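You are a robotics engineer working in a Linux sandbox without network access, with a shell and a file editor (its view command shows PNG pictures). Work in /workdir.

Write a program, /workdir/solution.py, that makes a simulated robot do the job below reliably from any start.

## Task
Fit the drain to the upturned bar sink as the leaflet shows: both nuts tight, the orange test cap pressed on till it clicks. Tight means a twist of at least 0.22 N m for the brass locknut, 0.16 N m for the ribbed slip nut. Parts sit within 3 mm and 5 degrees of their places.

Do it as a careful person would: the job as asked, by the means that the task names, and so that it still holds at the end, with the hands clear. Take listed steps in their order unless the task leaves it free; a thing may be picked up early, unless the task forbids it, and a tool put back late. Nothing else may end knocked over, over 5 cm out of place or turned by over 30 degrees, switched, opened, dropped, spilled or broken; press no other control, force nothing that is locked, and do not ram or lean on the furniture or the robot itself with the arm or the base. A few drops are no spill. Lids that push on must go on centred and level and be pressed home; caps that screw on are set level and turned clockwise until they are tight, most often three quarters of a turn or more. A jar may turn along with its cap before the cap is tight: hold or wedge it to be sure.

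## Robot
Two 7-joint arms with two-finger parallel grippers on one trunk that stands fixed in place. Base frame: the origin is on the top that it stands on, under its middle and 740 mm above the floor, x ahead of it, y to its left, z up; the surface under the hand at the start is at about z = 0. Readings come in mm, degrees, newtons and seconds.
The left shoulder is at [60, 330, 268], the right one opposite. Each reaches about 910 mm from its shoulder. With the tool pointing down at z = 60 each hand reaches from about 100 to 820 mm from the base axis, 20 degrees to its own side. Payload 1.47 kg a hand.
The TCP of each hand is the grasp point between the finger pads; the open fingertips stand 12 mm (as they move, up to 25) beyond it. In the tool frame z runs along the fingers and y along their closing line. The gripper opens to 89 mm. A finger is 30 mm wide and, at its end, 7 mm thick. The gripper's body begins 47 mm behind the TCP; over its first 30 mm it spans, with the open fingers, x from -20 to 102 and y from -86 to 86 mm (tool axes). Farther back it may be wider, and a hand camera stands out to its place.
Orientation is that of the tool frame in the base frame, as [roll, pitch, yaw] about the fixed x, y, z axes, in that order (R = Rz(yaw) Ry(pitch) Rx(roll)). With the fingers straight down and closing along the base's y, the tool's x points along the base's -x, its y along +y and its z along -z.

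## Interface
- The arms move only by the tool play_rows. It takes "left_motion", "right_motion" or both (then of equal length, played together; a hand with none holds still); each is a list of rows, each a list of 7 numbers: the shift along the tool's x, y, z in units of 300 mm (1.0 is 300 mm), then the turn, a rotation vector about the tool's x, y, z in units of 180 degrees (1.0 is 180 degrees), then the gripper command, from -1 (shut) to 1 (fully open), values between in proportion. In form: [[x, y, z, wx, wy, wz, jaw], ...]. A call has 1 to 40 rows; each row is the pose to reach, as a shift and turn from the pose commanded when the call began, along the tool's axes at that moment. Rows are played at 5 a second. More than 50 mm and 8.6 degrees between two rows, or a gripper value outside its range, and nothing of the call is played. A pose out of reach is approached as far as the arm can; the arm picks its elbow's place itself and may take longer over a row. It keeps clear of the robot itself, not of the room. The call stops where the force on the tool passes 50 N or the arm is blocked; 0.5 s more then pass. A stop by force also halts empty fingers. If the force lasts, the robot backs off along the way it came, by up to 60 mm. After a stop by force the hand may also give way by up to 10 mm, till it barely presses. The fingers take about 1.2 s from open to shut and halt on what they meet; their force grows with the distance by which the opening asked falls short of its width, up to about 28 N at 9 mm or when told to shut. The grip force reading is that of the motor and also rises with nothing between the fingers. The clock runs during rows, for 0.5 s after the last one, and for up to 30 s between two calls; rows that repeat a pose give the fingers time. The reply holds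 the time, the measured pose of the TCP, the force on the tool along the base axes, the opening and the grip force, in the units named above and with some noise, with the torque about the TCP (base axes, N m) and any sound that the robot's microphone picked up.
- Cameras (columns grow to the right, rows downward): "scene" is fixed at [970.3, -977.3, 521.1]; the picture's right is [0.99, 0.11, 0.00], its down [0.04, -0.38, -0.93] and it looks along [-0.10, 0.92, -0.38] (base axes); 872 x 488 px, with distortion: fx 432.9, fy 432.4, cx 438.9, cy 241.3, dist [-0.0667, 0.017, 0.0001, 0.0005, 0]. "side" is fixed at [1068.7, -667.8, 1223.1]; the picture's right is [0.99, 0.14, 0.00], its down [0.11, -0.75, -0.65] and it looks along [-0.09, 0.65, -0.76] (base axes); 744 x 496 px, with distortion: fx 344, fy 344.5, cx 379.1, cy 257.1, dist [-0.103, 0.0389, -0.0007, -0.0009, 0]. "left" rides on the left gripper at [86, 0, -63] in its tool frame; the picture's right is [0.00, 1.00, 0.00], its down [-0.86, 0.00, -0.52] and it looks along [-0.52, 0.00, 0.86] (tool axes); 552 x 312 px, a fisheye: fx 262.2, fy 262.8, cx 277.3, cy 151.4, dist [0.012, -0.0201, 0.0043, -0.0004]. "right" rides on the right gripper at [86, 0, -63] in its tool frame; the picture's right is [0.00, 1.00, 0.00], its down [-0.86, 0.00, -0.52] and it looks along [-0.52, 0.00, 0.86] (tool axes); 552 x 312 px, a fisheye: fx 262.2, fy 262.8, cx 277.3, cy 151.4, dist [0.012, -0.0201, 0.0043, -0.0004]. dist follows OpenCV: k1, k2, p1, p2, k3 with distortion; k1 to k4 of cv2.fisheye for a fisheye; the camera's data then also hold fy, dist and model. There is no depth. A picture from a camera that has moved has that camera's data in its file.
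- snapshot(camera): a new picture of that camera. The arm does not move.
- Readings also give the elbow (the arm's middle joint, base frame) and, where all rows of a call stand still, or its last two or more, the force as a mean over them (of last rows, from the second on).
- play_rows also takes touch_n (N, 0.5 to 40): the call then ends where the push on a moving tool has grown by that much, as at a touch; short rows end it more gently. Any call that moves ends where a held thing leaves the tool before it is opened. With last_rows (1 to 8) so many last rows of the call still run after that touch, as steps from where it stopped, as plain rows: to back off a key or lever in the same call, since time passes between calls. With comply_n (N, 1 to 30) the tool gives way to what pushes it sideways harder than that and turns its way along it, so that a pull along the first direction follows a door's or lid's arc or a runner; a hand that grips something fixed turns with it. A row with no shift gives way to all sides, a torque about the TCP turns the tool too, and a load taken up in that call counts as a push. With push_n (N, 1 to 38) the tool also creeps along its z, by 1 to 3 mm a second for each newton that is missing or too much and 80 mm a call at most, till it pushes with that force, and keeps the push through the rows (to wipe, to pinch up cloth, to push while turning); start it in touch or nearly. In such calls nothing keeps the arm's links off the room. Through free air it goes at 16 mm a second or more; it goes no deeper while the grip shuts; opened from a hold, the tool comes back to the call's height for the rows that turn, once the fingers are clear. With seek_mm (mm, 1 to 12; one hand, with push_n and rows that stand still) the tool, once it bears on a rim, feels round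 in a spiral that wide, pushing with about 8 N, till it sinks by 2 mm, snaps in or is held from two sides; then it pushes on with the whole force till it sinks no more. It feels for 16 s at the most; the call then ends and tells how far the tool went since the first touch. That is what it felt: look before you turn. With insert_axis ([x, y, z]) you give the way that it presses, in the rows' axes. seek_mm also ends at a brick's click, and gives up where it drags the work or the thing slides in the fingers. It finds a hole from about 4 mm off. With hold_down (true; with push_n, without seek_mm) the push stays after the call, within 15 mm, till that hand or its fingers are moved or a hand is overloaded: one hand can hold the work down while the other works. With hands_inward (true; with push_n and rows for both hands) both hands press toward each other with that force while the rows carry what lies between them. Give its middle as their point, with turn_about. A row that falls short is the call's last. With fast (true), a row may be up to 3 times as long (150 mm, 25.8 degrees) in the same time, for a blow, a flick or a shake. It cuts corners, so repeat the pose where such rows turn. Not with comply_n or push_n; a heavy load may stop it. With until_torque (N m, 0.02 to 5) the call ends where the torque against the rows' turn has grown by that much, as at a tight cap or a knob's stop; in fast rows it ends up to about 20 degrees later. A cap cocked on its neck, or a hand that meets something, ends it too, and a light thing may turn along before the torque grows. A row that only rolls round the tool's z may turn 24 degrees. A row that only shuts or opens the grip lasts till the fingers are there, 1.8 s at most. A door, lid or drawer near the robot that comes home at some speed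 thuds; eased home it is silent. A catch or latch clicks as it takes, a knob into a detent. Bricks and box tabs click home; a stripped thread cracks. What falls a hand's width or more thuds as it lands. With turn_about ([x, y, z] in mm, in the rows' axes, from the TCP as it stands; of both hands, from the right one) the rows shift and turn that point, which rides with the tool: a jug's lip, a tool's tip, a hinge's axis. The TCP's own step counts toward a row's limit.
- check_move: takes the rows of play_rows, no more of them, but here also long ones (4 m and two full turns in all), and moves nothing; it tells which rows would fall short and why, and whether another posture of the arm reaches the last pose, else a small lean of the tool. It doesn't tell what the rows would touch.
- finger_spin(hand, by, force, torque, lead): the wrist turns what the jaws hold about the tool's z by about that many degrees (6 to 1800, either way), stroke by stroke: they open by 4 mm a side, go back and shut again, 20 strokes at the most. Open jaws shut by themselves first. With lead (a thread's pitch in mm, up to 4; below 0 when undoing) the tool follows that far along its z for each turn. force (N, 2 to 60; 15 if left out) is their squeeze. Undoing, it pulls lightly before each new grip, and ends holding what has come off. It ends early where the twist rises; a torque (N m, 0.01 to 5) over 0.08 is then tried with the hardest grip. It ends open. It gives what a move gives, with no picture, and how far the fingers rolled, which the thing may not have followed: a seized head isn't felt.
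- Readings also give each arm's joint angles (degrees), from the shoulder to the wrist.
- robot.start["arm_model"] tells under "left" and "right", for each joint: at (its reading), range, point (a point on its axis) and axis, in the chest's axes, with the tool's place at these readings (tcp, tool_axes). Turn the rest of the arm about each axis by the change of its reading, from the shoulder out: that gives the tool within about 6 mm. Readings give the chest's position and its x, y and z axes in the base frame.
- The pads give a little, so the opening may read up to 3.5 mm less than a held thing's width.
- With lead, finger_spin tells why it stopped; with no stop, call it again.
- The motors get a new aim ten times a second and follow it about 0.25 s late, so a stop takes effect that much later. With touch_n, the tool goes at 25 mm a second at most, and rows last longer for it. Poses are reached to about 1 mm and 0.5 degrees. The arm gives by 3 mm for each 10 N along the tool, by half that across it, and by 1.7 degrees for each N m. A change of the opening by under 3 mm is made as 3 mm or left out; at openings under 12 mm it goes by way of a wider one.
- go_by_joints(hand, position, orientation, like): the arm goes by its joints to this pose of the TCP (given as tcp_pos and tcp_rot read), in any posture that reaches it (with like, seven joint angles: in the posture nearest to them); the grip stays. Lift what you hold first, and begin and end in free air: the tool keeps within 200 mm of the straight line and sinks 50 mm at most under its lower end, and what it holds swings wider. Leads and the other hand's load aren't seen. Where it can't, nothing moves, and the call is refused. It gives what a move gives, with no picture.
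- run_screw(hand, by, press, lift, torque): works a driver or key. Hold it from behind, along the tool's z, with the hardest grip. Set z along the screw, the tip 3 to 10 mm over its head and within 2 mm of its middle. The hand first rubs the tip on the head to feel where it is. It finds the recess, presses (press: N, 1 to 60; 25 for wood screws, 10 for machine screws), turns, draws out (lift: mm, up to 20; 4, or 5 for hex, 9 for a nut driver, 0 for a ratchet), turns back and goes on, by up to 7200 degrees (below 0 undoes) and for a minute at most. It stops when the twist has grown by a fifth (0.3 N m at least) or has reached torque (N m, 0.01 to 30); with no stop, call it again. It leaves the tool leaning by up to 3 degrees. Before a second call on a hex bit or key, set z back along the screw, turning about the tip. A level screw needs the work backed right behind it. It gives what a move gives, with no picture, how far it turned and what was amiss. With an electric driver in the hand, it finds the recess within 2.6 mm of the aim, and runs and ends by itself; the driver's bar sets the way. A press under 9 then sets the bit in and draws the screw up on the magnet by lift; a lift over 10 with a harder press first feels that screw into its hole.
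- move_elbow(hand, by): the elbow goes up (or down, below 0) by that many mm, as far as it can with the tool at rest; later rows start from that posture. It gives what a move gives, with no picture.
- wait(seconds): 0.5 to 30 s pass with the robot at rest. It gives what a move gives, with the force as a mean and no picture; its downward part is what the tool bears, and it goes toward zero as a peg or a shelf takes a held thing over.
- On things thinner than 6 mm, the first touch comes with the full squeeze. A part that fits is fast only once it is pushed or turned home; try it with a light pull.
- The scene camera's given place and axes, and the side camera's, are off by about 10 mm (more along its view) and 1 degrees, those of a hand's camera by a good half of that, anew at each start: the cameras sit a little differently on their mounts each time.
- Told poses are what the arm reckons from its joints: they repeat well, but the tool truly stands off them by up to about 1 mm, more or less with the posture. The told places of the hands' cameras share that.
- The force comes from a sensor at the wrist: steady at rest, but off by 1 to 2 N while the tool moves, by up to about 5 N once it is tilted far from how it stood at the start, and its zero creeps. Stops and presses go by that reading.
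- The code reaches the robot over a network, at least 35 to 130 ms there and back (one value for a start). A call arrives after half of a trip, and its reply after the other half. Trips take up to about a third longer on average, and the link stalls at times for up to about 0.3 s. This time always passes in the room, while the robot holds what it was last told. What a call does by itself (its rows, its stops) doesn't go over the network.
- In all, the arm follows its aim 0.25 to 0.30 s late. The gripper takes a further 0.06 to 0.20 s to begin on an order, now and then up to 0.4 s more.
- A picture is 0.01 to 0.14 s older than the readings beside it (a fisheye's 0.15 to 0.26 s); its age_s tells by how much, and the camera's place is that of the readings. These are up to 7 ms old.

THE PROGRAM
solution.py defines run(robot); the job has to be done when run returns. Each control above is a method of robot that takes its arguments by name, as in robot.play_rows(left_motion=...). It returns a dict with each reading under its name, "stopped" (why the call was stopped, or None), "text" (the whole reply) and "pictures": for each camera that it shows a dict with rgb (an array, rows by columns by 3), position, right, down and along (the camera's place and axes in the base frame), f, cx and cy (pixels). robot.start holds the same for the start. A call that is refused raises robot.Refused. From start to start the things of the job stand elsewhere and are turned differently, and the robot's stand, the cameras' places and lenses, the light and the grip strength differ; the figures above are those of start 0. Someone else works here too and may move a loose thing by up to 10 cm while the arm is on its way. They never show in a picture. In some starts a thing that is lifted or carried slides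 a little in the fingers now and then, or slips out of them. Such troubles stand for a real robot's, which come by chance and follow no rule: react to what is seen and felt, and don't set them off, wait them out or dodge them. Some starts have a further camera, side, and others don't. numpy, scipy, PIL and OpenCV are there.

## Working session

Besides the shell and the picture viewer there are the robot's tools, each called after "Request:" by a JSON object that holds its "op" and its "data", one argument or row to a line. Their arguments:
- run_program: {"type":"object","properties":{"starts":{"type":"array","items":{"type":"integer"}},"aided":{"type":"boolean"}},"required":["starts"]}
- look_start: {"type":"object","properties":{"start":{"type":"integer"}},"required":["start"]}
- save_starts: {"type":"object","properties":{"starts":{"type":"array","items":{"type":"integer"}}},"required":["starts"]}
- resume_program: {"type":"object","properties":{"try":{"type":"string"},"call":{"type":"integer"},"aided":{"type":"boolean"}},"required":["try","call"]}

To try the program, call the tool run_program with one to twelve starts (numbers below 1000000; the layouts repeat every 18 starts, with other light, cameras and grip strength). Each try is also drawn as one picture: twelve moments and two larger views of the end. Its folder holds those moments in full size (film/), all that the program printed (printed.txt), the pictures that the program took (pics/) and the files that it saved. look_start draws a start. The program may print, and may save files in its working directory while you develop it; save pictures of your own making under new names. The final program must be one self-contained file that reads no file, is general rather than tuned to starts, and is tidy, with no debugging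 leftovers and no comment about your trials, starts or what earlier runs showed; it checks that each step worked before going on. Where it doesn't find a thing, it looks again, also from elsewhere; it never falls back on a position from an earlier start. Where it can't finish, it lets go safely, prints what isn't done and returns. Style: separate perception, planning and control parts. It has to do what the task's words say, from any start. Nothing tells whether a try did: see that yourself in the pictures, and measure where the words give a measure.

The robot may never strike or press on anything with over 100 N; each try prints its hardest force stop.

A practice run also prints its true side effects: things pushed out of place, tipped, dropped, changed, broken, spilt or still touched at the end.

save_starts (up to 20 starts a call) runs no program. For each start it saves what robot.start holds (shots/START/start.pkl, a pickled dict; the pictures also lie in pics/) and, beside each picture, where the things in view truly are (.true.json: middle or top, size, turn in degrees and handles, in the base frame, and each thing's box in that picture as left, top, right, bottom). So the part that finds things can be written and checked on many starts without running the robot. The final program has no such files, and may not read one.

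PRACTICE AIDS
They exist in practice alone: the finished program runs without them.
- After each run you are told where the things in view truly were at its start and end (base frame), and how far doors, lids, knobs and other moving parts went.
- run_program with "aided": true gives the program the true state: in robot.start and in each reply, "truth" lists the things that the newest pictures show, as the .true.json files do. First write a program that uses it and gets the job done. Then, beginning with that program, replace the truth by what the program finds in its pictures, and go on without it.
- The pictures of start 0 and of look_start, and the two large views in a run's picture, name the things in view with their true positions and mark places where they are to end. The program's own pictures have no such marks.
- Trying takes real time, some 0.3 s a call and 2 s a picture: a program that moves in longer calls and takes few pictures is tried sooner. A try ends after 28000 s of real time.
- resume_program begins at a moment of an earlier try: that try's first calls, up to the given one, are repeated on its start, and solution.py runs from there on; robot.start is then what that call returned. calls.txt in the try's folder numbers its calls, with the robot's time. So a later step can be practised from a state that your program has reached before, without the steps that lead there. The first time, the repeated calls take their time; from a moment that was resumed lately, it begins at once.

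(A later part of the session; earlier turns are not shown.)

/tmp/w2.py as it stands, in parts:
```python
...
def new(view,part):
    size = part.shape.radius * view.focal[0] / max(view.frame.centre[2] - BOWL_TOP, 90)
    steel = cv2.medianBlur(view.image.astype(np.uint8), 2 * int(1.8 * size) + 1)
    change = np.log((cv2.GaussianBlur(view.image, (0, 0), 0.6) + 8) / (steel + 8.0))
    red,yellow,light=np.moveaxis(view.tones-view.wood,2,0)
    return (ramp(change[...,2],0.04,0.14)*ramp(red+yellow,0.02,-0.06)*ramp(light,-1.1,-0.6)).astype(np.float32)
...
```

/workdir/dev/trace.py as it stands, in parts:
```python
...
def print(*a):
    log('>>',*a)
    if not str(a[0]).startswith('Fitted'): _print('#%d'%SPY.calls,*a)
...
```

Request:
{"op": "run_program", "data": {
  "starts": [216,217,218,219,220,221,222,223,224,225,226,227]
}}

```text
start 216: the program ran to its end; ended at 928 s after 619 calls; force stops 0; side effects: none; picture: runs/089_start216/film.png
truly, at the start (base frame, mm): upturned bar sink middle [492.0, 37.0, 70.0], turned -74.0 degrees; rubber gasket middle [609.0, -223.0, 23.0], turned 101.0 degrees; friction ring middle [544.0, -308.0, 22.0], turned 101.0 degrees; tailpiece washer middle [474.0, 485.0, 6.0], turned 35.0 degrees; flanged tailpiece middle [472.0, 310.0, 47.0], turned 163.0 degrees; brass locknut middle [452.0, -255.0, 27.0], turned 101.0 degrees; ribbed slip nut middle [633.0, 443.0, 9.0], turned -54.0 degrees; test cap middle [346.0, 393.0, 10.0], turned -162.0 degrees; leaflet middle [199.0, -36.0, 133.0], turned 90.0 degrees
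truly, at the end (base frame, mm): upturned bar sink middle [491.0, 34.0, 70.0], turned -79.0 degrees; rubber gasket middle [490.0, 33.0, 102.0], turned 173.0 degrees; friction ring middle [490.0, 33.0, 105.0], turned 174.0 degrees; flanged tailpiece middle [491.0, 34.0, 180.0], turned 177.0 degrees; brass locknut middle [491.0, 34.0, 111.0], turned -170.0 degrees; ribbed slip nut middle [491.0, 34.0, 140.0], turned -83.0 degrees; test cap middle [491.0, 34.0, 212.0], turned -147.0 degrees; pipe board middle [490.0, 360.0, 15.0], turned 90.0 degrees; ring board middle [537.0, -273.0, 11.0], turned 101.0 degrees
Fitted: rubber gasket.
Fitted: friction ring.
Fitted: locknut.
Fitted: tailpiece washer.
Fitted: tailpiece.
Fitted: slip nut.
Fitted: test cap.

start 217: the program ran to its end; ended at 1099 s after 720 calls; force stops 0; side effects: none; picture: runs/089_start217/film.png
truly, at the start (base frame, mm): upturned bar sink middle [479.0, 4.0, 70.0], turned -168.0 degrees; rubber gasket middle [583.0, -278.0, 23.0], turned 88.0 degrees; friction ring middle [500.0, -344.0, 22.0], turned 88.0 degrees; tailpiece washer middle [584.0, 227.0, 8.0], turned -32.0 degrees; flanged tailpiece middle [318.0, 363.0, 17.0], turned 88.0 degrees; brass locknut middle [423.0, -271.0, 27.0], turned 88.0 degrees; ribbed slip nut middle [610.0, 446.0, 9.0], turned 179.0 degrees; test cap middle [543.0, 315.0, 19.0], turned 102.0 degrees; leaflet middle [190.0, 51.0, 133.0], turned 88.0 degrees; ring board middle [501.0, -309.0, 11.0], turned 88.0 degrees; pipe board middle [466.0, 308.0, 15.0], turned 96.0 degrees
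truly, at the end (base frame, mm): upturned bar sink middle [479.0, 7.0, 70.0], turned -175.0 degrees; rubber gasket middle [479.0, 8.0, 102.0], turned -16.0 degrees; friction ring middle [479.0, 7.0, 105.0], turned -23.0 degrees; tailpiece washer middle [479.0, 7.0, 141.0], turned -178.0 degrees; flanged tailpiece middle [479.0, 7.0, 180.0], turned 96.0 degrees; brass locknut middle [479.0, 7.0, 111.0], turned 132.0 degrees; ribbed slip nut middle [479.0, 7.0, 140.0], turned 6.0 degrees; test cap middle [479.0, 7.0, 212.0], turned 21.0 degrees; ring board middle [501.0, -309.0, 11.0], turned 88.0 degrees; pipe board middle [466.0, 308.0, 15.0], turned 96.0 degrees
Fitted: rubber gasket.
Fitted: friction ring.
Fitted: locknut.
Fitted: tailpiece washer.
Setback: no safe way there was found.
Fitted: tailpiece.
Fitted: slip nut.
Fitted: test cap.

start 218: the program ran to its end; ended at 917 s after 601 calls; force stops 0; side effects: none; picture: runs/089_start218/film.png
truly, at the start (base frame, mm): upturned bar sink middle [493.0, 123.0, 70.0], turned -21.0 degrees; rubber gasket middle [604.0, -173.0, 23.0], turned 96.0 degrees; friction ring middle [532.0, -251.0, 22.0], turned 96.0 degrees; tailpiece washer middle [373.0, 339.0, 6.0], turned 138.0 degrees; flanged tailpiece middle [350.0, 439.0, 38.0], turned -62.0 degrees; brass locknut middle [445.0, -190.0, 27.0], turned 96.0 degrees; ribbed slip nut middle [554.0, 548.0, 9.0], turned 114.0 degrees; test cap middle [634.0, 412.0, 10.0], turned 178.0 degrees; leaflet middle [197.0, 28.0, 133.0], turned 90.0 degrees; ring board middle [528.0, -216.0, 11.0], turned 96.0 degrees; pipe board middle [490.0, 410.0, 15.0], turned 90.0 degrees
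truly, at the end (base frame, mm): upturned bar sink middle [493.0, 120.0, 70.0], turned -23.0 degrees; rubber gasket middle [493.0, 121.0, 102.0], turned -1.0 degrees; friction ring middle [492.0, 121.0, 105.0], turned 176.0 degrees; tailpiece washer middle [493.0, 120.0, 141.0], turned 136.0 degrees; flanged tailpiece middle [493.0, 120.0, 180.0], turned -93.0 degrees; brass locknut middle [493.0, 120.0, 111.0], turned -166.0 degrees; ribbed slip nut middle [493.0, 120.0, 140.0], turned 143.0 degrees; test cap middle [493.0, 120.0, 212.0], turned -107.0 degrees; pipe board middle [490.0, 413.0, 15.0], turned 89.0 degrees
Fitted: rubber gasket.
Fitted: friction ring.
Fitted: locknut.
Fitted: tailpiece washer.
Fitted: tailpiece.
Fitted: slip nut.
Fitted: test cap.

start 219: the program ran to its end; ended at 1028 s after 665 calls; force stops 0; side effects: none; picture: runs/089_start219/film.png
truly, at the start (base frame, mm): upturned bar sink middle [497.0, 12.0, 70.0], turned 99.0 degrees; rubber gasket middle [543.0, -245.0, 23.0], turned 107.0 degrees; friction ring middle [488.0, -335.0, 22.0], turned 107.0 degrees; tailpiece washer middle [400.0, 307.0, 6.0], turned -47.0 degrees; flanged tailpiece middle [510.0, 258.0, 17.0], turned 162.0 degrees; brass locknut middle [390.0, -292.0, 27.0], turned 107.0 degrees; ribbed slip nut middle [367.0, 418.0, 9.0], turned -86.0 degrees; test cap middle [618.0, 353.0, 16.0], turned 163.0 degrees; leaflet middle [179.0, -22.0, 133.0], turned 95.0 degrees; ring board middle [477.0, -302.0, 11.0], turned 107.0 degrees
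truly, at the end (base frame, mm): upturned bar sink middle [496.0, 14.0, 70.0], turned 96.0 degrees; rubber gasket middle [496.0, 13.0, 102.0], turned 12.0 degrees; friction ring middle [496.0, 15.0, 105.0], turned -171.0 degrees; tailpiece washer middle [496.0, 14.0, 141.0], turned -173.0 degrees; flanged tailpiece middle [496.0, 14.0, 180.0], turned -74.0 degrees; brass locknut middle [496.0, 14.0, 111.0], turned -161.0 degrees; ribbed slip nut middle [496.0, 14.0, 140.0], turned -153.0 degrees; test cap middle [496.0, 14.0, 212.0], turned 23.0 degrees; pipe board middle [517.0, 399.0, 15.0], turned 80.0 degrees; ring board middle [477.0, -302.0, 11.0], turned 107.0 degrees
Setback: the rubber gasket is hung up.
Fitted: rubber gasket.
Fitted: friction ring.
Fitted: locknut.
Fitted: tailpiece washer.
Fitted: tailpiece.
Fitted: slip nut.
Fitted: test cap.

start 220: the program ran to its end; ended at 953 s after 606 calls; force stops 0; side effects: none; picture: runs/089_start220/film.png
truly, at the start (base frame, mm): upturned bar sink middle [420.0, 36.0, 70.0], turned 51.0 degrees; rubber gasket middle [280.0, -229.0, 23.0], turned 45.0 degrees; friction ring middle [174.0, -221.0, 22.0], turned 45.0 degrees; tailpiece washer middle [680.0, 70.0, 6.0], turned -172.0 degrees; flanged tailpiece middle [476.0, 290.0, 17.0], turned -126.0 degrees; brass locknut middle [168.0, -115.0, 27.0], turned 45.0 degrees; ribbed slip nut middle [718.0, 267.0, 15.0], turned -118.0 degrees; test cap middle [588.0, 177.0, 19.0], turned 101.0 degrees; leaflet middle [281.0, 324.0, 133.0], turned 46.0 degrees; pipe board middle [618.0, 230.0, 15.0], turned 47.0 degrees
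truly, at the end (base frame, mm): upturned bar sink middle [420.0, 38.0, 70.0], turned 47.0 degrees; rubber gasket middle [419.0, 37.0, 102.0], turned 178.0 degrees; friction ring middle [419.0, 38.0, 105.0], turned -6.0 degrees; tailpiece washer middle [420.0, 37.0, 141.0], turned 158.0 degrees; flanged tailpiece middle [420.0, 37.0, 180.0], turned -77.0 degrees; brass locknut middle [420.0, 38.0, 111.0], turned 48.0 degrees; ribbed slip nut middle [420.0, 38.0, 140.0], turned 74.0 degrees; test cap middle [420.0, 37.0, 212.0], turned 115.0 degrees; pipe board middle [618.0, 230.0, 15.0], turned 47.0 degrees; leaflet middle [281.0, 324.0, 133.0], turned 46.0 degrees
truly, parts that move: teal box left front ear turns from 90 (shut) to 0 (open) degrees: 0 at the start, 0 to 0 on the way, 0 at the end; teal box front wall turns from 90 (shut) to 0 (open) degrees: 0 at the start, 0 to 0 on the way, 0 at the end; teal box right front ear turns from 90 (shut) to 0 (open) degrees: 0 at the start, 0 to 0 on the way, 0 at the end
Fitted: rubber gasket.
Fitted: friction ring.
Fitted: locknut.
Fitted: tailpiece washer.
Fitted: tailpiece.
Fitted: slip nut.
Fitted: test cap.

start 221: the program ran to its end; ended at 983 s after 632 calls; force stops 0; side effects: none; picture: runs/089_start221/film.png
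truly, at the start (base frame, mm): upturned bar sink middle [512.0, 29.0, 70.0], turned 161.0 degrees; rubber gasket middle [559.0, -259.0, 23.0], turned 82.0 degrees; friction ring middle [470.0, -317.0, 22.0], turned 82.0 degrees; tailpiece washer middle [386.0, 319.0, 11.0], turned 130.0 degrees; flanged tailpiece middle [549.0, 218.0, 17.0], turned -5.0 degrees; brass locknut middle [401.0, -237.0, 27.0], turned 82.0 degrees; ribbed slip nut middle [635.0, 463.0, 9.0], turned 164.0 degrees; test cap middle [467.0, 263.0, 16.0], turned -70.0 degrees; leaflet middle [192.0, 26.0, 133.0], turned 89.0 degrees; ring board middle [475.0, -283.0, 11.0], turned 82.0 degrees; pipe board middle [490.0, 360.0, 15.0], turned 90.0 degrees
truly, at the end (base frame, mm): upturned bar sink middle [513.0, 24.0, 70.0], turned 159.0 degrees; rubber gasket middle [513.0, 24.0, 102.0], turned 6.0 degrees; friction ring middle [514.0, 25.0, 105.0], turned 177.0 degrees; tailpiece washer middle [513.0, 25.0, 141.0], turned 60.0 degrees; flanged tailpiece middle [513.0, 25.0, 180.0], turned -45.0 degrees; brass locknut middle [513.0, 24.0, 111.0], turned 151.0 degrees; ribbed slip nut middle [513.0, 24.0, 140.0], turned -141.0 degrees; test cap middle [513.0, 25.0, 212.0], turned -164.0 degrees; pipe board middle [490.0, 360.0, 15.0], turned 90.0 degrees; ring board middle [475.0, -283.0, 11.0], turned 82.0 degrees
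Fitted: rubber gasket.
Fitted: friction ring.
Fitted: locknut.
Fitted: tailpiece washer.
Fitted: tailpiece.
Fitted: slip nut.
Fitted: test cap.

start 222: the program ran to its end; ended at 901 s after 579 calls; force stops 0; side effects: none; picture: runs/089_start222/film.png
truly, at the start (base frame, mm): upturned bar sink middle [479.0, 42.0, 70.0], turned 86.0 degrees; rubber gasket middle [589.0, -205.0, 23.0], turned 98.0 degrees; friction ring middle [519.0, -286.0, 22.0], turned 98.0 degrees; tailpiece washer middle [503.0, 228.0, 6.0], turned 54.0 degrees; flanged tailpiece middle [557.0, 467.0, 38.0], turned 13.0 degrees; brass locknut middle [431.0, -227.0, 27.0], turned 98.0 degrees; ribbed slip nut middle [350.0, 413.0, 9.0], turned 178.0 degrees; test cap middle [528.0, 395.0, 19.0], turned 75.0 degrees; leaflet middle [187.0, -16.0, 133.0], turned 91.0 degrees; pipe board middle [490.0, 360.0, 15.0], turned 90.0 degrees; ring board middle [515.0, -251.0, 11.0], turned 98.0 degrees
truly, at the end (base frame, mm): upturned bar sink middle [480.0, 39.0, 70.0], turned 85.0 degrees; rubber gasket middle [480.0, 40.0, 102.0], turned 178.0 degrees; friction ring middle [481.0, 39.0, 105.0], turned 170.0 degrees; flanged tailpiece middle [481.0, 39.0, 180.0], turned 102.0 degrees; brass locknut middle [480.0, 39.0, 111.0], turned -165.0 degrees; ribbed slip nut middle [480.0, 39.0, 140.0], turned 113.0 degrees; test cap middle [481.0, 39.0, 212.0], turned 45.0 degrees; pipe board middle [490.0, 360.0, 15.0], turned 90.0 degrees; ring board middle [515.0, -251.0, 11.0], turned 98.0 degrees
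Fitted: rubber gasket.
Fitted: friction ring.
Fitted: locknut.
Fitted: tailpiece washer.
Setback: the tailpiece is no longer where it was.
Fitted: tailpiece.
Fitted: slip nut.
Fitted: test cap.

start 223: the program ran to its end; ended at 1020 s after 680 calls; force stops 0; side effects: none; picture: runs/089_start223/film.png
truly, at the start (base frame, mm): upturned bar sink middle [516.0, 9.0, 70.0], turned 91.0 degrees; rubber gasket middle [569.0, -235.0, 23.0], turned 101.0 degrees; friction ring middle [504.0, -320.0, 22.0], turned 101.0 degrees; tailpiece washer middle [349.0, 229.0, 6.0], turned 169.0 degrees; flanged tailpiece middle [426.0, 484.0, 17.0], turned 168.0 degrees; brass locknut middle [412.0, -267.0, 27.0], turned 101.0 degrees; ribbed slip nut middle [606.0, 267.0, 13.0], turned 97.0 degrees; test cap middle [632.0, 356.0, 10.0], turned 92.0 degrees; leaflet middle [212.0, -58.0, 133.0], turned 84.0 degrees; ring board middle [497.0, -285.0, 11.0], turned 101.0 degrees
truly, at the end (base frame, mm): upturned bar sink middle [516.0, 6.0, 70.0], turned 89.0 degrees; rubber gasket middle [516.0, 7.0, 102.0], turned 174.0 degrees; friction ring middle [517.0, 7.0, 105.0], turned 10.0 degrees; tailpiece washer middle [517.0, 7.0, 141.0], turned 17.0 degrees; flanged tailpiece middle [517.0, 7.0, 180.0], turned 44.0 degrees; brass locknut middle [516.0, 6.0, 111.0], turned -167.0 degrees; ribbed slip nut middle [516.0, 6.0, 140.0], turned -38.0 degrees; test cap middle [517.0, 7.0, 212.0], turned 62.0 degrees; pipe board middle [490.0, 360.0, 15.0], turned 90.0 degrees; ring board middle [497.0, -285.0, 11.0], turned 101.0 degrees
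Fitted: rubber gasket.
Fitted: friction ring.
Fitted: locknut.
Fitted: tailpiece washer.
Fitted: tailpiece.
Setback: the slip nut is no longer where it was.
Fitted: slip nut.
Fitted: test cap.

start 224: the program ran to its end; ended at 1006 s after 643 calls; force stops 0; side effects: none; picture: runs/089_start224/film.png
truly, at the start (base frame, mm): upturned bar sink middle [498.0, 78.0, 70.0], turned -107.0 degrees; rubber gasket middle [569.0, -175.0, 23.0], turned 87.0 degrees; friction ring middle [485.0, -240.0, 22.0], turned 87.0 degrees; tailpiece washer middle [496.0, 395.0, 15.0], turned -85.0 degrees; flanged tailpiece middle [350.0, 403.0, 17.0], turned 85.0 degrees; brass locknut middle [410.0, -166.0, 27.0], turned 87.0 degrees; ribbed slip nut middle [349.0, 296.0, 9.0], turned -27.0 degrees; test cap middle [632.0, 343.0, 10.0], turned -113.0 degrees; leaflet middle [215.0, -10.0, 133.0], turned 90.0 degrees; ring board middle [487.0, -205.0, 11.0], turned 87.0 degrees
truly, at the end (base frame, mm): upturned bar sink middle [495.0, 79.0, 70.0], turned -109.0 degrees; rubber gasket middle [494.0, 80.0, 102.0], turned 23.0 degrees; friction ring middle [495.0, 80.0, 105.0], turned -1.0 degrees; tailpiece washer middle [495.0, 79.0, 141.0], turned -56.0 degrees; flanged tailpiece middle [495.0, 80.0, 180.0], turned 135.0 degrees; brass locknut middle [495.0, 79.0, 111.0], turned 130.0 degrees; ribbed slip nut middle [495.0, 79.0, 140.0], turned -141.0 degrees; test cap middle [495.0, 80.0, 212.0], turned 43.0 degrees; pipe board middle [490.0, 360.0, 15.0], turned 90.0 degrees
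Fitted: rubber gasket.
Fitted: friction ring.
Fitted: locknut.
Fitted: tailpiece washer.
Fitted: tailpiece.
Fitted: slip nut.
Fitted: test cap.

start 225: the program ran to its end; ended at 928 s after 603 calls; force stops 0; side effects: none; picture: runs/089_start225/film.png
truly, at the start (base frame, mm): upturned bar sink middle [497.0, 30.0, 70.0], turned 165.0 degrees; rubber gasket middle [579.0, -245.0, 23.0], turned 108.0 degrees; friction ring middle [525.0, -336.0, 22.0], turned 108.0 degrees; tailpiece washer middle [624.0, 468.0, 6.0], turned -16.0 degrees; flanged tailpiece middle [393.0, 527.0, 17.0], turned 24.0 degrees; brass locknut middle [427.0, -295.0, 27.0], turned 108.0 degrees; ribbed slip nut middle [529.0, 482.0, 18.0], turned -94.0 degrees; test cap middle [494.0, 262.0, 10.0], turned -30.0 degrees; leaflet middle [197.0, -42.0, 133.0], turned 87.0 degrees
truly, at the end (base frame, mm): upturned bar sink middle [496.0, 32.0, 70.0], turned 164.0 degrees; rubber gasket middle [497.0, 32.0, 102.0], turned 10.0 degrees; friction ring middle [497.0, 32.0, 105.0], turned -171.0 degrees; tailpiece washer middle [496.0, 33.0, 141.0], turned -77.0 degrees; flanged tailpiece middle [496.0, 32.0, 180.0], turned -169.0 degrees; brass locknut middle [496.0, 32.0, 111.0], turned -164.0 degrees; ribbed slip nut middle [496.0, 32.0, 140.0], turned -154.0 degrees; test cap middle [496.0, 32.0, 212.0], turned -70.0 degrees; pipe board middle [509.0, 399.0, 15.0], turned 94.0 degrees; ring board middle [514.0, -303.0, 11.0], turned 108.0 degrees
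Fitted: rubber gasket.
Fitted: friction ring.
Fitted: locknut.
Fitted: tailpiece washer.
Fitted: tailpiece.
Fitted: slip nut.
Fitted: test cap.

start 226: the program ran to its end; ended at 928 s after 590 calls; force stops 0; side effects: none; picture: runs/089_start226/film.png
truly, at the start (base frame, mm): upturned bar sink middle [476.0, 30.0, 70.0], turned 104.0 degrees; rubber gasket middle [590.0, -233.0, 23.0], turned 103.0 degrees; friction ring middle [528.0, -319.0, 22.0], turned 103.0 degrees; tailpiece washer middle [376.0, 274.0, 6.0], turned 117.0 degrees; flanged tailpiece middle [419.0, 507.0, 18.0], turned 3.0 degrees; brass locknut middle [434.0, -269.0, 27.0], turned 103.0 degrees; ribbed slip nut middle [623.0, 234.0, 9.0], turned 1.0 degrees; test cap middle [554.0, 492.0, 10.0], turned -22.0 degrees; leaflet middle [170.0, -30.0, 133.0], turned 87.0 degrees; ring board middle [520.0, -285.0, 11.0], turned 103.0 degrees
truly, at the end (base frame, mm): upturned bar sink middle [477.0, 31.0, 70.0], turned 102.0 degrees; rubber gasket middle [477.0, 31.0, 102.0], turned -166.0 degrees; friction ring middle [477.0, 31.0, 105.0], turned -170.0 degrees; flanged tailpiece middle [478.0, 31.0, 180.0], turned 79.0 degrees; brass locknut middle [477.0, 31.0, 111.0], turned -164.0 degrees; ribbed slip nut middle [477.0, 31.0, 140.0], turned -64.0 degrees; test cap middle [478.0, 31.0, 212.0], turned -106.0 degrees; pipe board middle [490.0, 360.0, 15.0], turned 90.0 degrees; ring board middle [520.0, -285.0, 11.0], turned 103.0 degrees
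Fitted: rubber gasket.
Fitted: friction ring.
Fitted: locknut.
Fitted: tailpiece washer.
Fitted: tailpiece.
Setback: the slip nut is no longer where it was.
Fitted: slip nut.
Fitted: test cap.

start 227: the program ran to its end; ended at 935 s after 603 calls; force stops 0; side effects: none; picture: runs/089_start227/film.png
truly, at the start (base frame, mm): upturned bar sink middle [491.0, 17.0, 70.0], turned 74.0 degrees; rubber gasket middle [629.0, -254.0, 23.0], turned 90.0 degrees; friction ring middle [550.0, -325.0, 22.0], turned 90.0 degrees; tailpiece washer middle [543.0, 307.0, 15.0], turned 160.0 degrees; flanged tailpiece middle [440.0, 341.0, 47.0], turned 84.0 degrees; brass locknut middle [469.0, -255.0, 27.0], turned 90.0 degrees; ribbed slip nut middle [533.0, 378.0, 18.0], turned -106.0 degrees; test cap middle [364.0, 303.0, 16.0], turned 105.0 degrees; leaflet middle [193.0, -4.0, 133.0], turned 85.0 degrees; pipe board middle [486.0, 320.0, 15.0], turned 68.0 degrees
truly, at the end (base frame, mm): upturned bar sink middle [491.0, 20.0, 70.0], turned 72.0 degrees; rubber gasket middle [491.0, 19.0, 102.0], turned -178.0 degrees; friction ring middle [492.0, 20.0, 105.0], turned 86.0 degrees; tailpiece washer middle [491.0, 20.0, 141.0], turned 101.0 degrees; flanged tailpiece middle [492.0, 20.0, 180.0], turned 35.0 degrees; brass locknut middle [491.0, 20.0, 111.0], turned -165.0 degrees; ribbed slip nut middle [491.0, 20.0, 140.0], turned 161.0 degrees; test cap middle [492.0, 20.0, 212.0], turned 12.0 degrees; ring board middle [549.0, -290.0, 11.0], turned 90.0 degrees; pipe board middle [486.0, 320.0, 15.0], turned 68.0 degrees
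Fitted: rubber gasket.
Fitted: friction ring.
Fitted: locknut.
Fitted: tailpiece washer.
Fitted: tailpiece.
Fitted: slip nut.
Fitted: test cap.
```

```bash
cd /workdir; ls runs/089_start216/film; python - <<'E'
from PIL import Image, ImageDraw
import glob
im=Image.new('RGB',(4*392,3*260))
for i,s in enumerate(range(216,228)):
    fs=sorted([f for f in glob.glob(f'runs/089_start{s}/pics/*.png')],key=lambda f:int(f.split('/')[-1].split('_')[0]))
    p=Image.open(fs[-1]).convert('RGB').crop((80,10,472,270)); ImageDraw.Draw(p).text((5,5),str(s),fill=(255,255,0)); im.paste(p,((i%4)*392,(i//4)*260))
im.save('pics/m.png')
E
```

```text
00_0s.png
01_45s.png
02_78s.png
03_112s.png
04_160s.png
05_223s.png
06_279s.png
07_397s.png
08_551s.png
09_681s.png
10_796s.png
11_928s.png
```

View /workdir/pics/m.png

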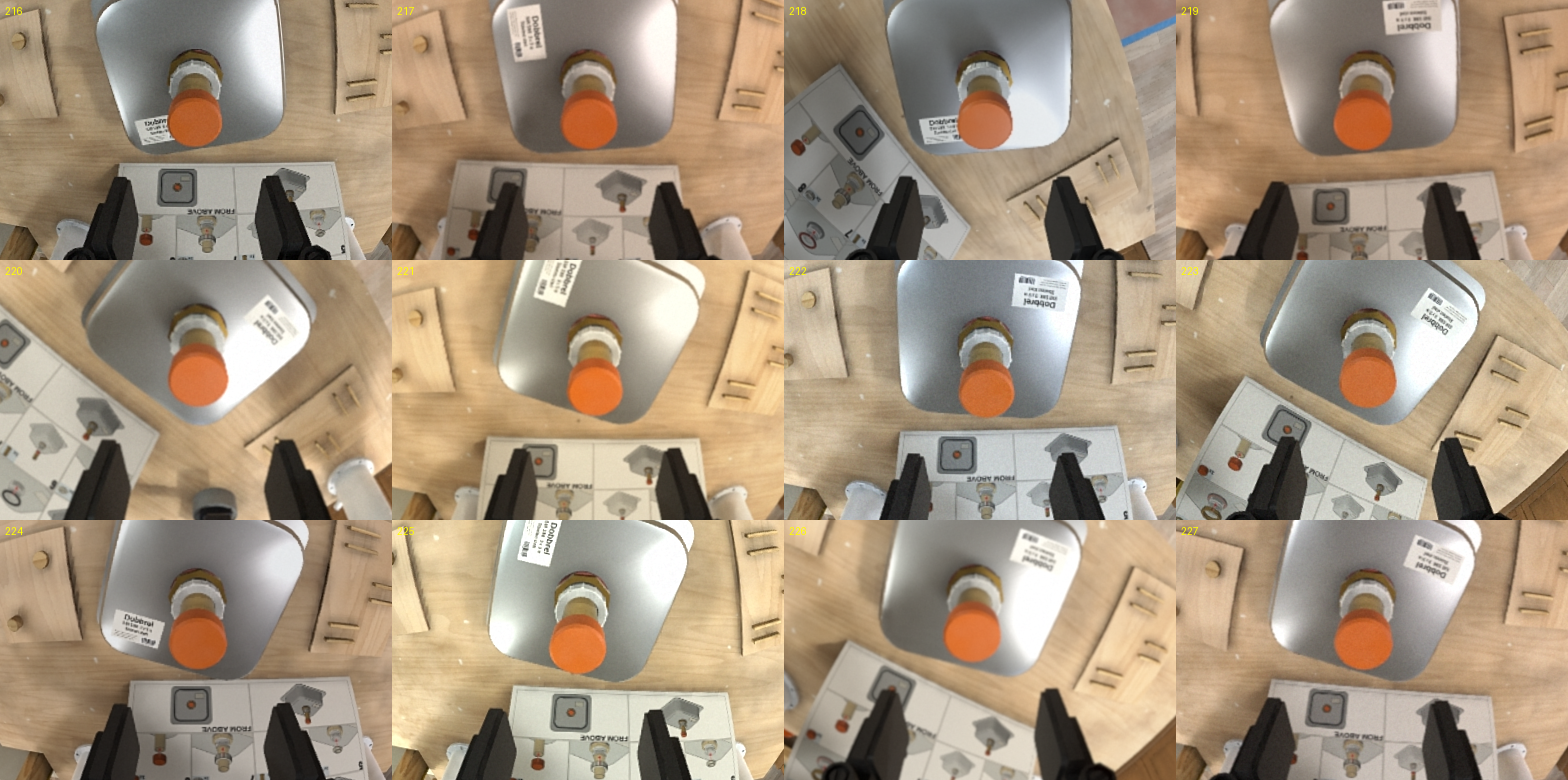

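View /workdir/runs/089_start216/film.png

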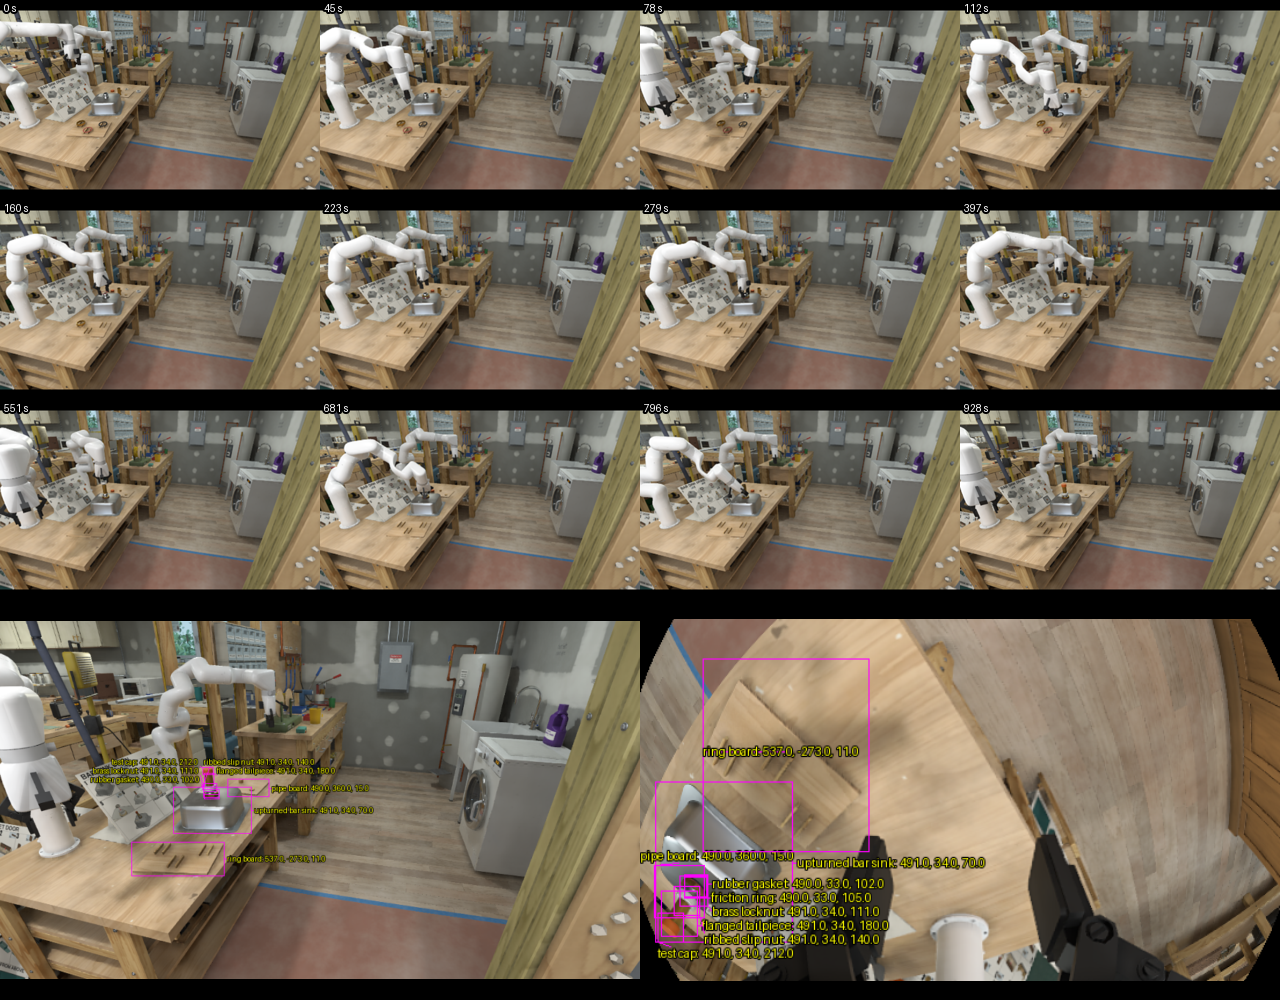

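```bash
cd /workdir && python - <<'E'
import ast,re,collections,io,tokenize
s=open('solution.py').read(); t=ast.parse(s)
used=collections.Counter()
for n in ast.walk(t):
    if isinstance(n,ast.Name) and isinstance(n.ctx,ast.Load): used[n.id]+=1
    if isinstance(n,ast.Attribute) and isinstance(n.ctx,ast.Load): used[n.attr]+=1
for n in ast.walk(t):
    if isinstance(n,(ast.FunctionDef,ast.ClassDef)) and not used[n.name] and not n.name.startswith('__'): print('unused def',n.name)
    if isinstance(n,ast.Name) and isinstance(n.ctx,ast.Store) and not used[n.id] and n.id!='_': print('unused name',n.id,n.lineno)
    if isinstance(n,ast.Attribute) and isinstance(n.ctx,ast.Store) and not used[n.attr]: print('unused attr',n.attr,n.lineno)
    if isinstance(n,(ast.Import,ast.ImportFrom)):
        for a in n.names:
            if not used[a.asname or a.name]: print('unused import',a.name)
for f in ast.walk(t):
    if isinstance(f,ast.FunctionDef):
        loads={n.id for n in ast.walk(f) if isinstance(n,ast.Name) and isinstance(n.ctx,ast.Load)}
        for n in ast.walk(f):
            if isinstance(n,ast.Name) and isinstance(n.ctx,ast.Store) and n.id not in loads and n.id!='_': print('unused local',f.name,n.id)
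        for a in f.args.args:
            if a.arg not in loads and a.arg not in('self','_'): print('unused arg',f.name,a.arg)
E
grep -n -i -E "trial|practice|earlier run|debug|todo|start [0-9]|truth|open\(|pickle|sleep" solution.py; sed -n 1,24p solution.py; grep -n "^# [A-Z]" solution.py; cmp solution.py runs/089_start216/solution.py && echo same
```

```text
unused arg edges eye
657:    trials = [calibrate_from(vec(0, 0, depth, 0, 0, 0), views, sink) for depth in (0, -14, 14)]
658:    scores = [agreement(SPIGOT, pose, [view.remount(mount) for view in views]) for mount, pose in trials]
659:    return trials[np.argmax(scores)]
"""Fits the drain to the upturned bar sink.

The hand cameras find the sink, the bench and the seven parts. The parts then go on the spigot in the leaflet's order:
gasket, friction ring, locknut, washer, tailpiece, slip nut and test cap. Each is looked at before it is taken, in the
hand and on the spigot; the nuts are turned until the wrist feels them tight, and the cap is pressed until it snaps.

Lengths are in mm and angles in degrees, in the base frame unless another is named.
"""
import itertools
from contextlib import suppress
from dataclasses import dataclass, field, replace
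from functools import cached_property

import cv2
import numpy as np
from scipy import ndimage
from scipy.optimize import least_squares
from scipy.spatial.transform import Rotation

UP = np.array([0.0, 0.0, 1.0])


def vec(*values):
    return np.array(values, float)
73:# Models: solids, poses, and the measures of the parts
377:# Perception: finding things by laying their edges and colours on the pictures of the hand cameras
954:# Planning: the arms' kinematics, free routes, and the ways in which each step can be done
957:# Capsules round the right arm's links at zero joint angles: link, two ends (from the shoulder), radius.
966:# Capsules round the hand in the tool frame: body, knuckles, camera, its bracket, the box opposite.
970:# Capsules round the open fingers and what they may hold; these count only on the way through free air.
1809:# Control: moving the arms, looking round, and the handwork
2760:# The job: the steps in their order, each checked and tried again where it did not work
same
```

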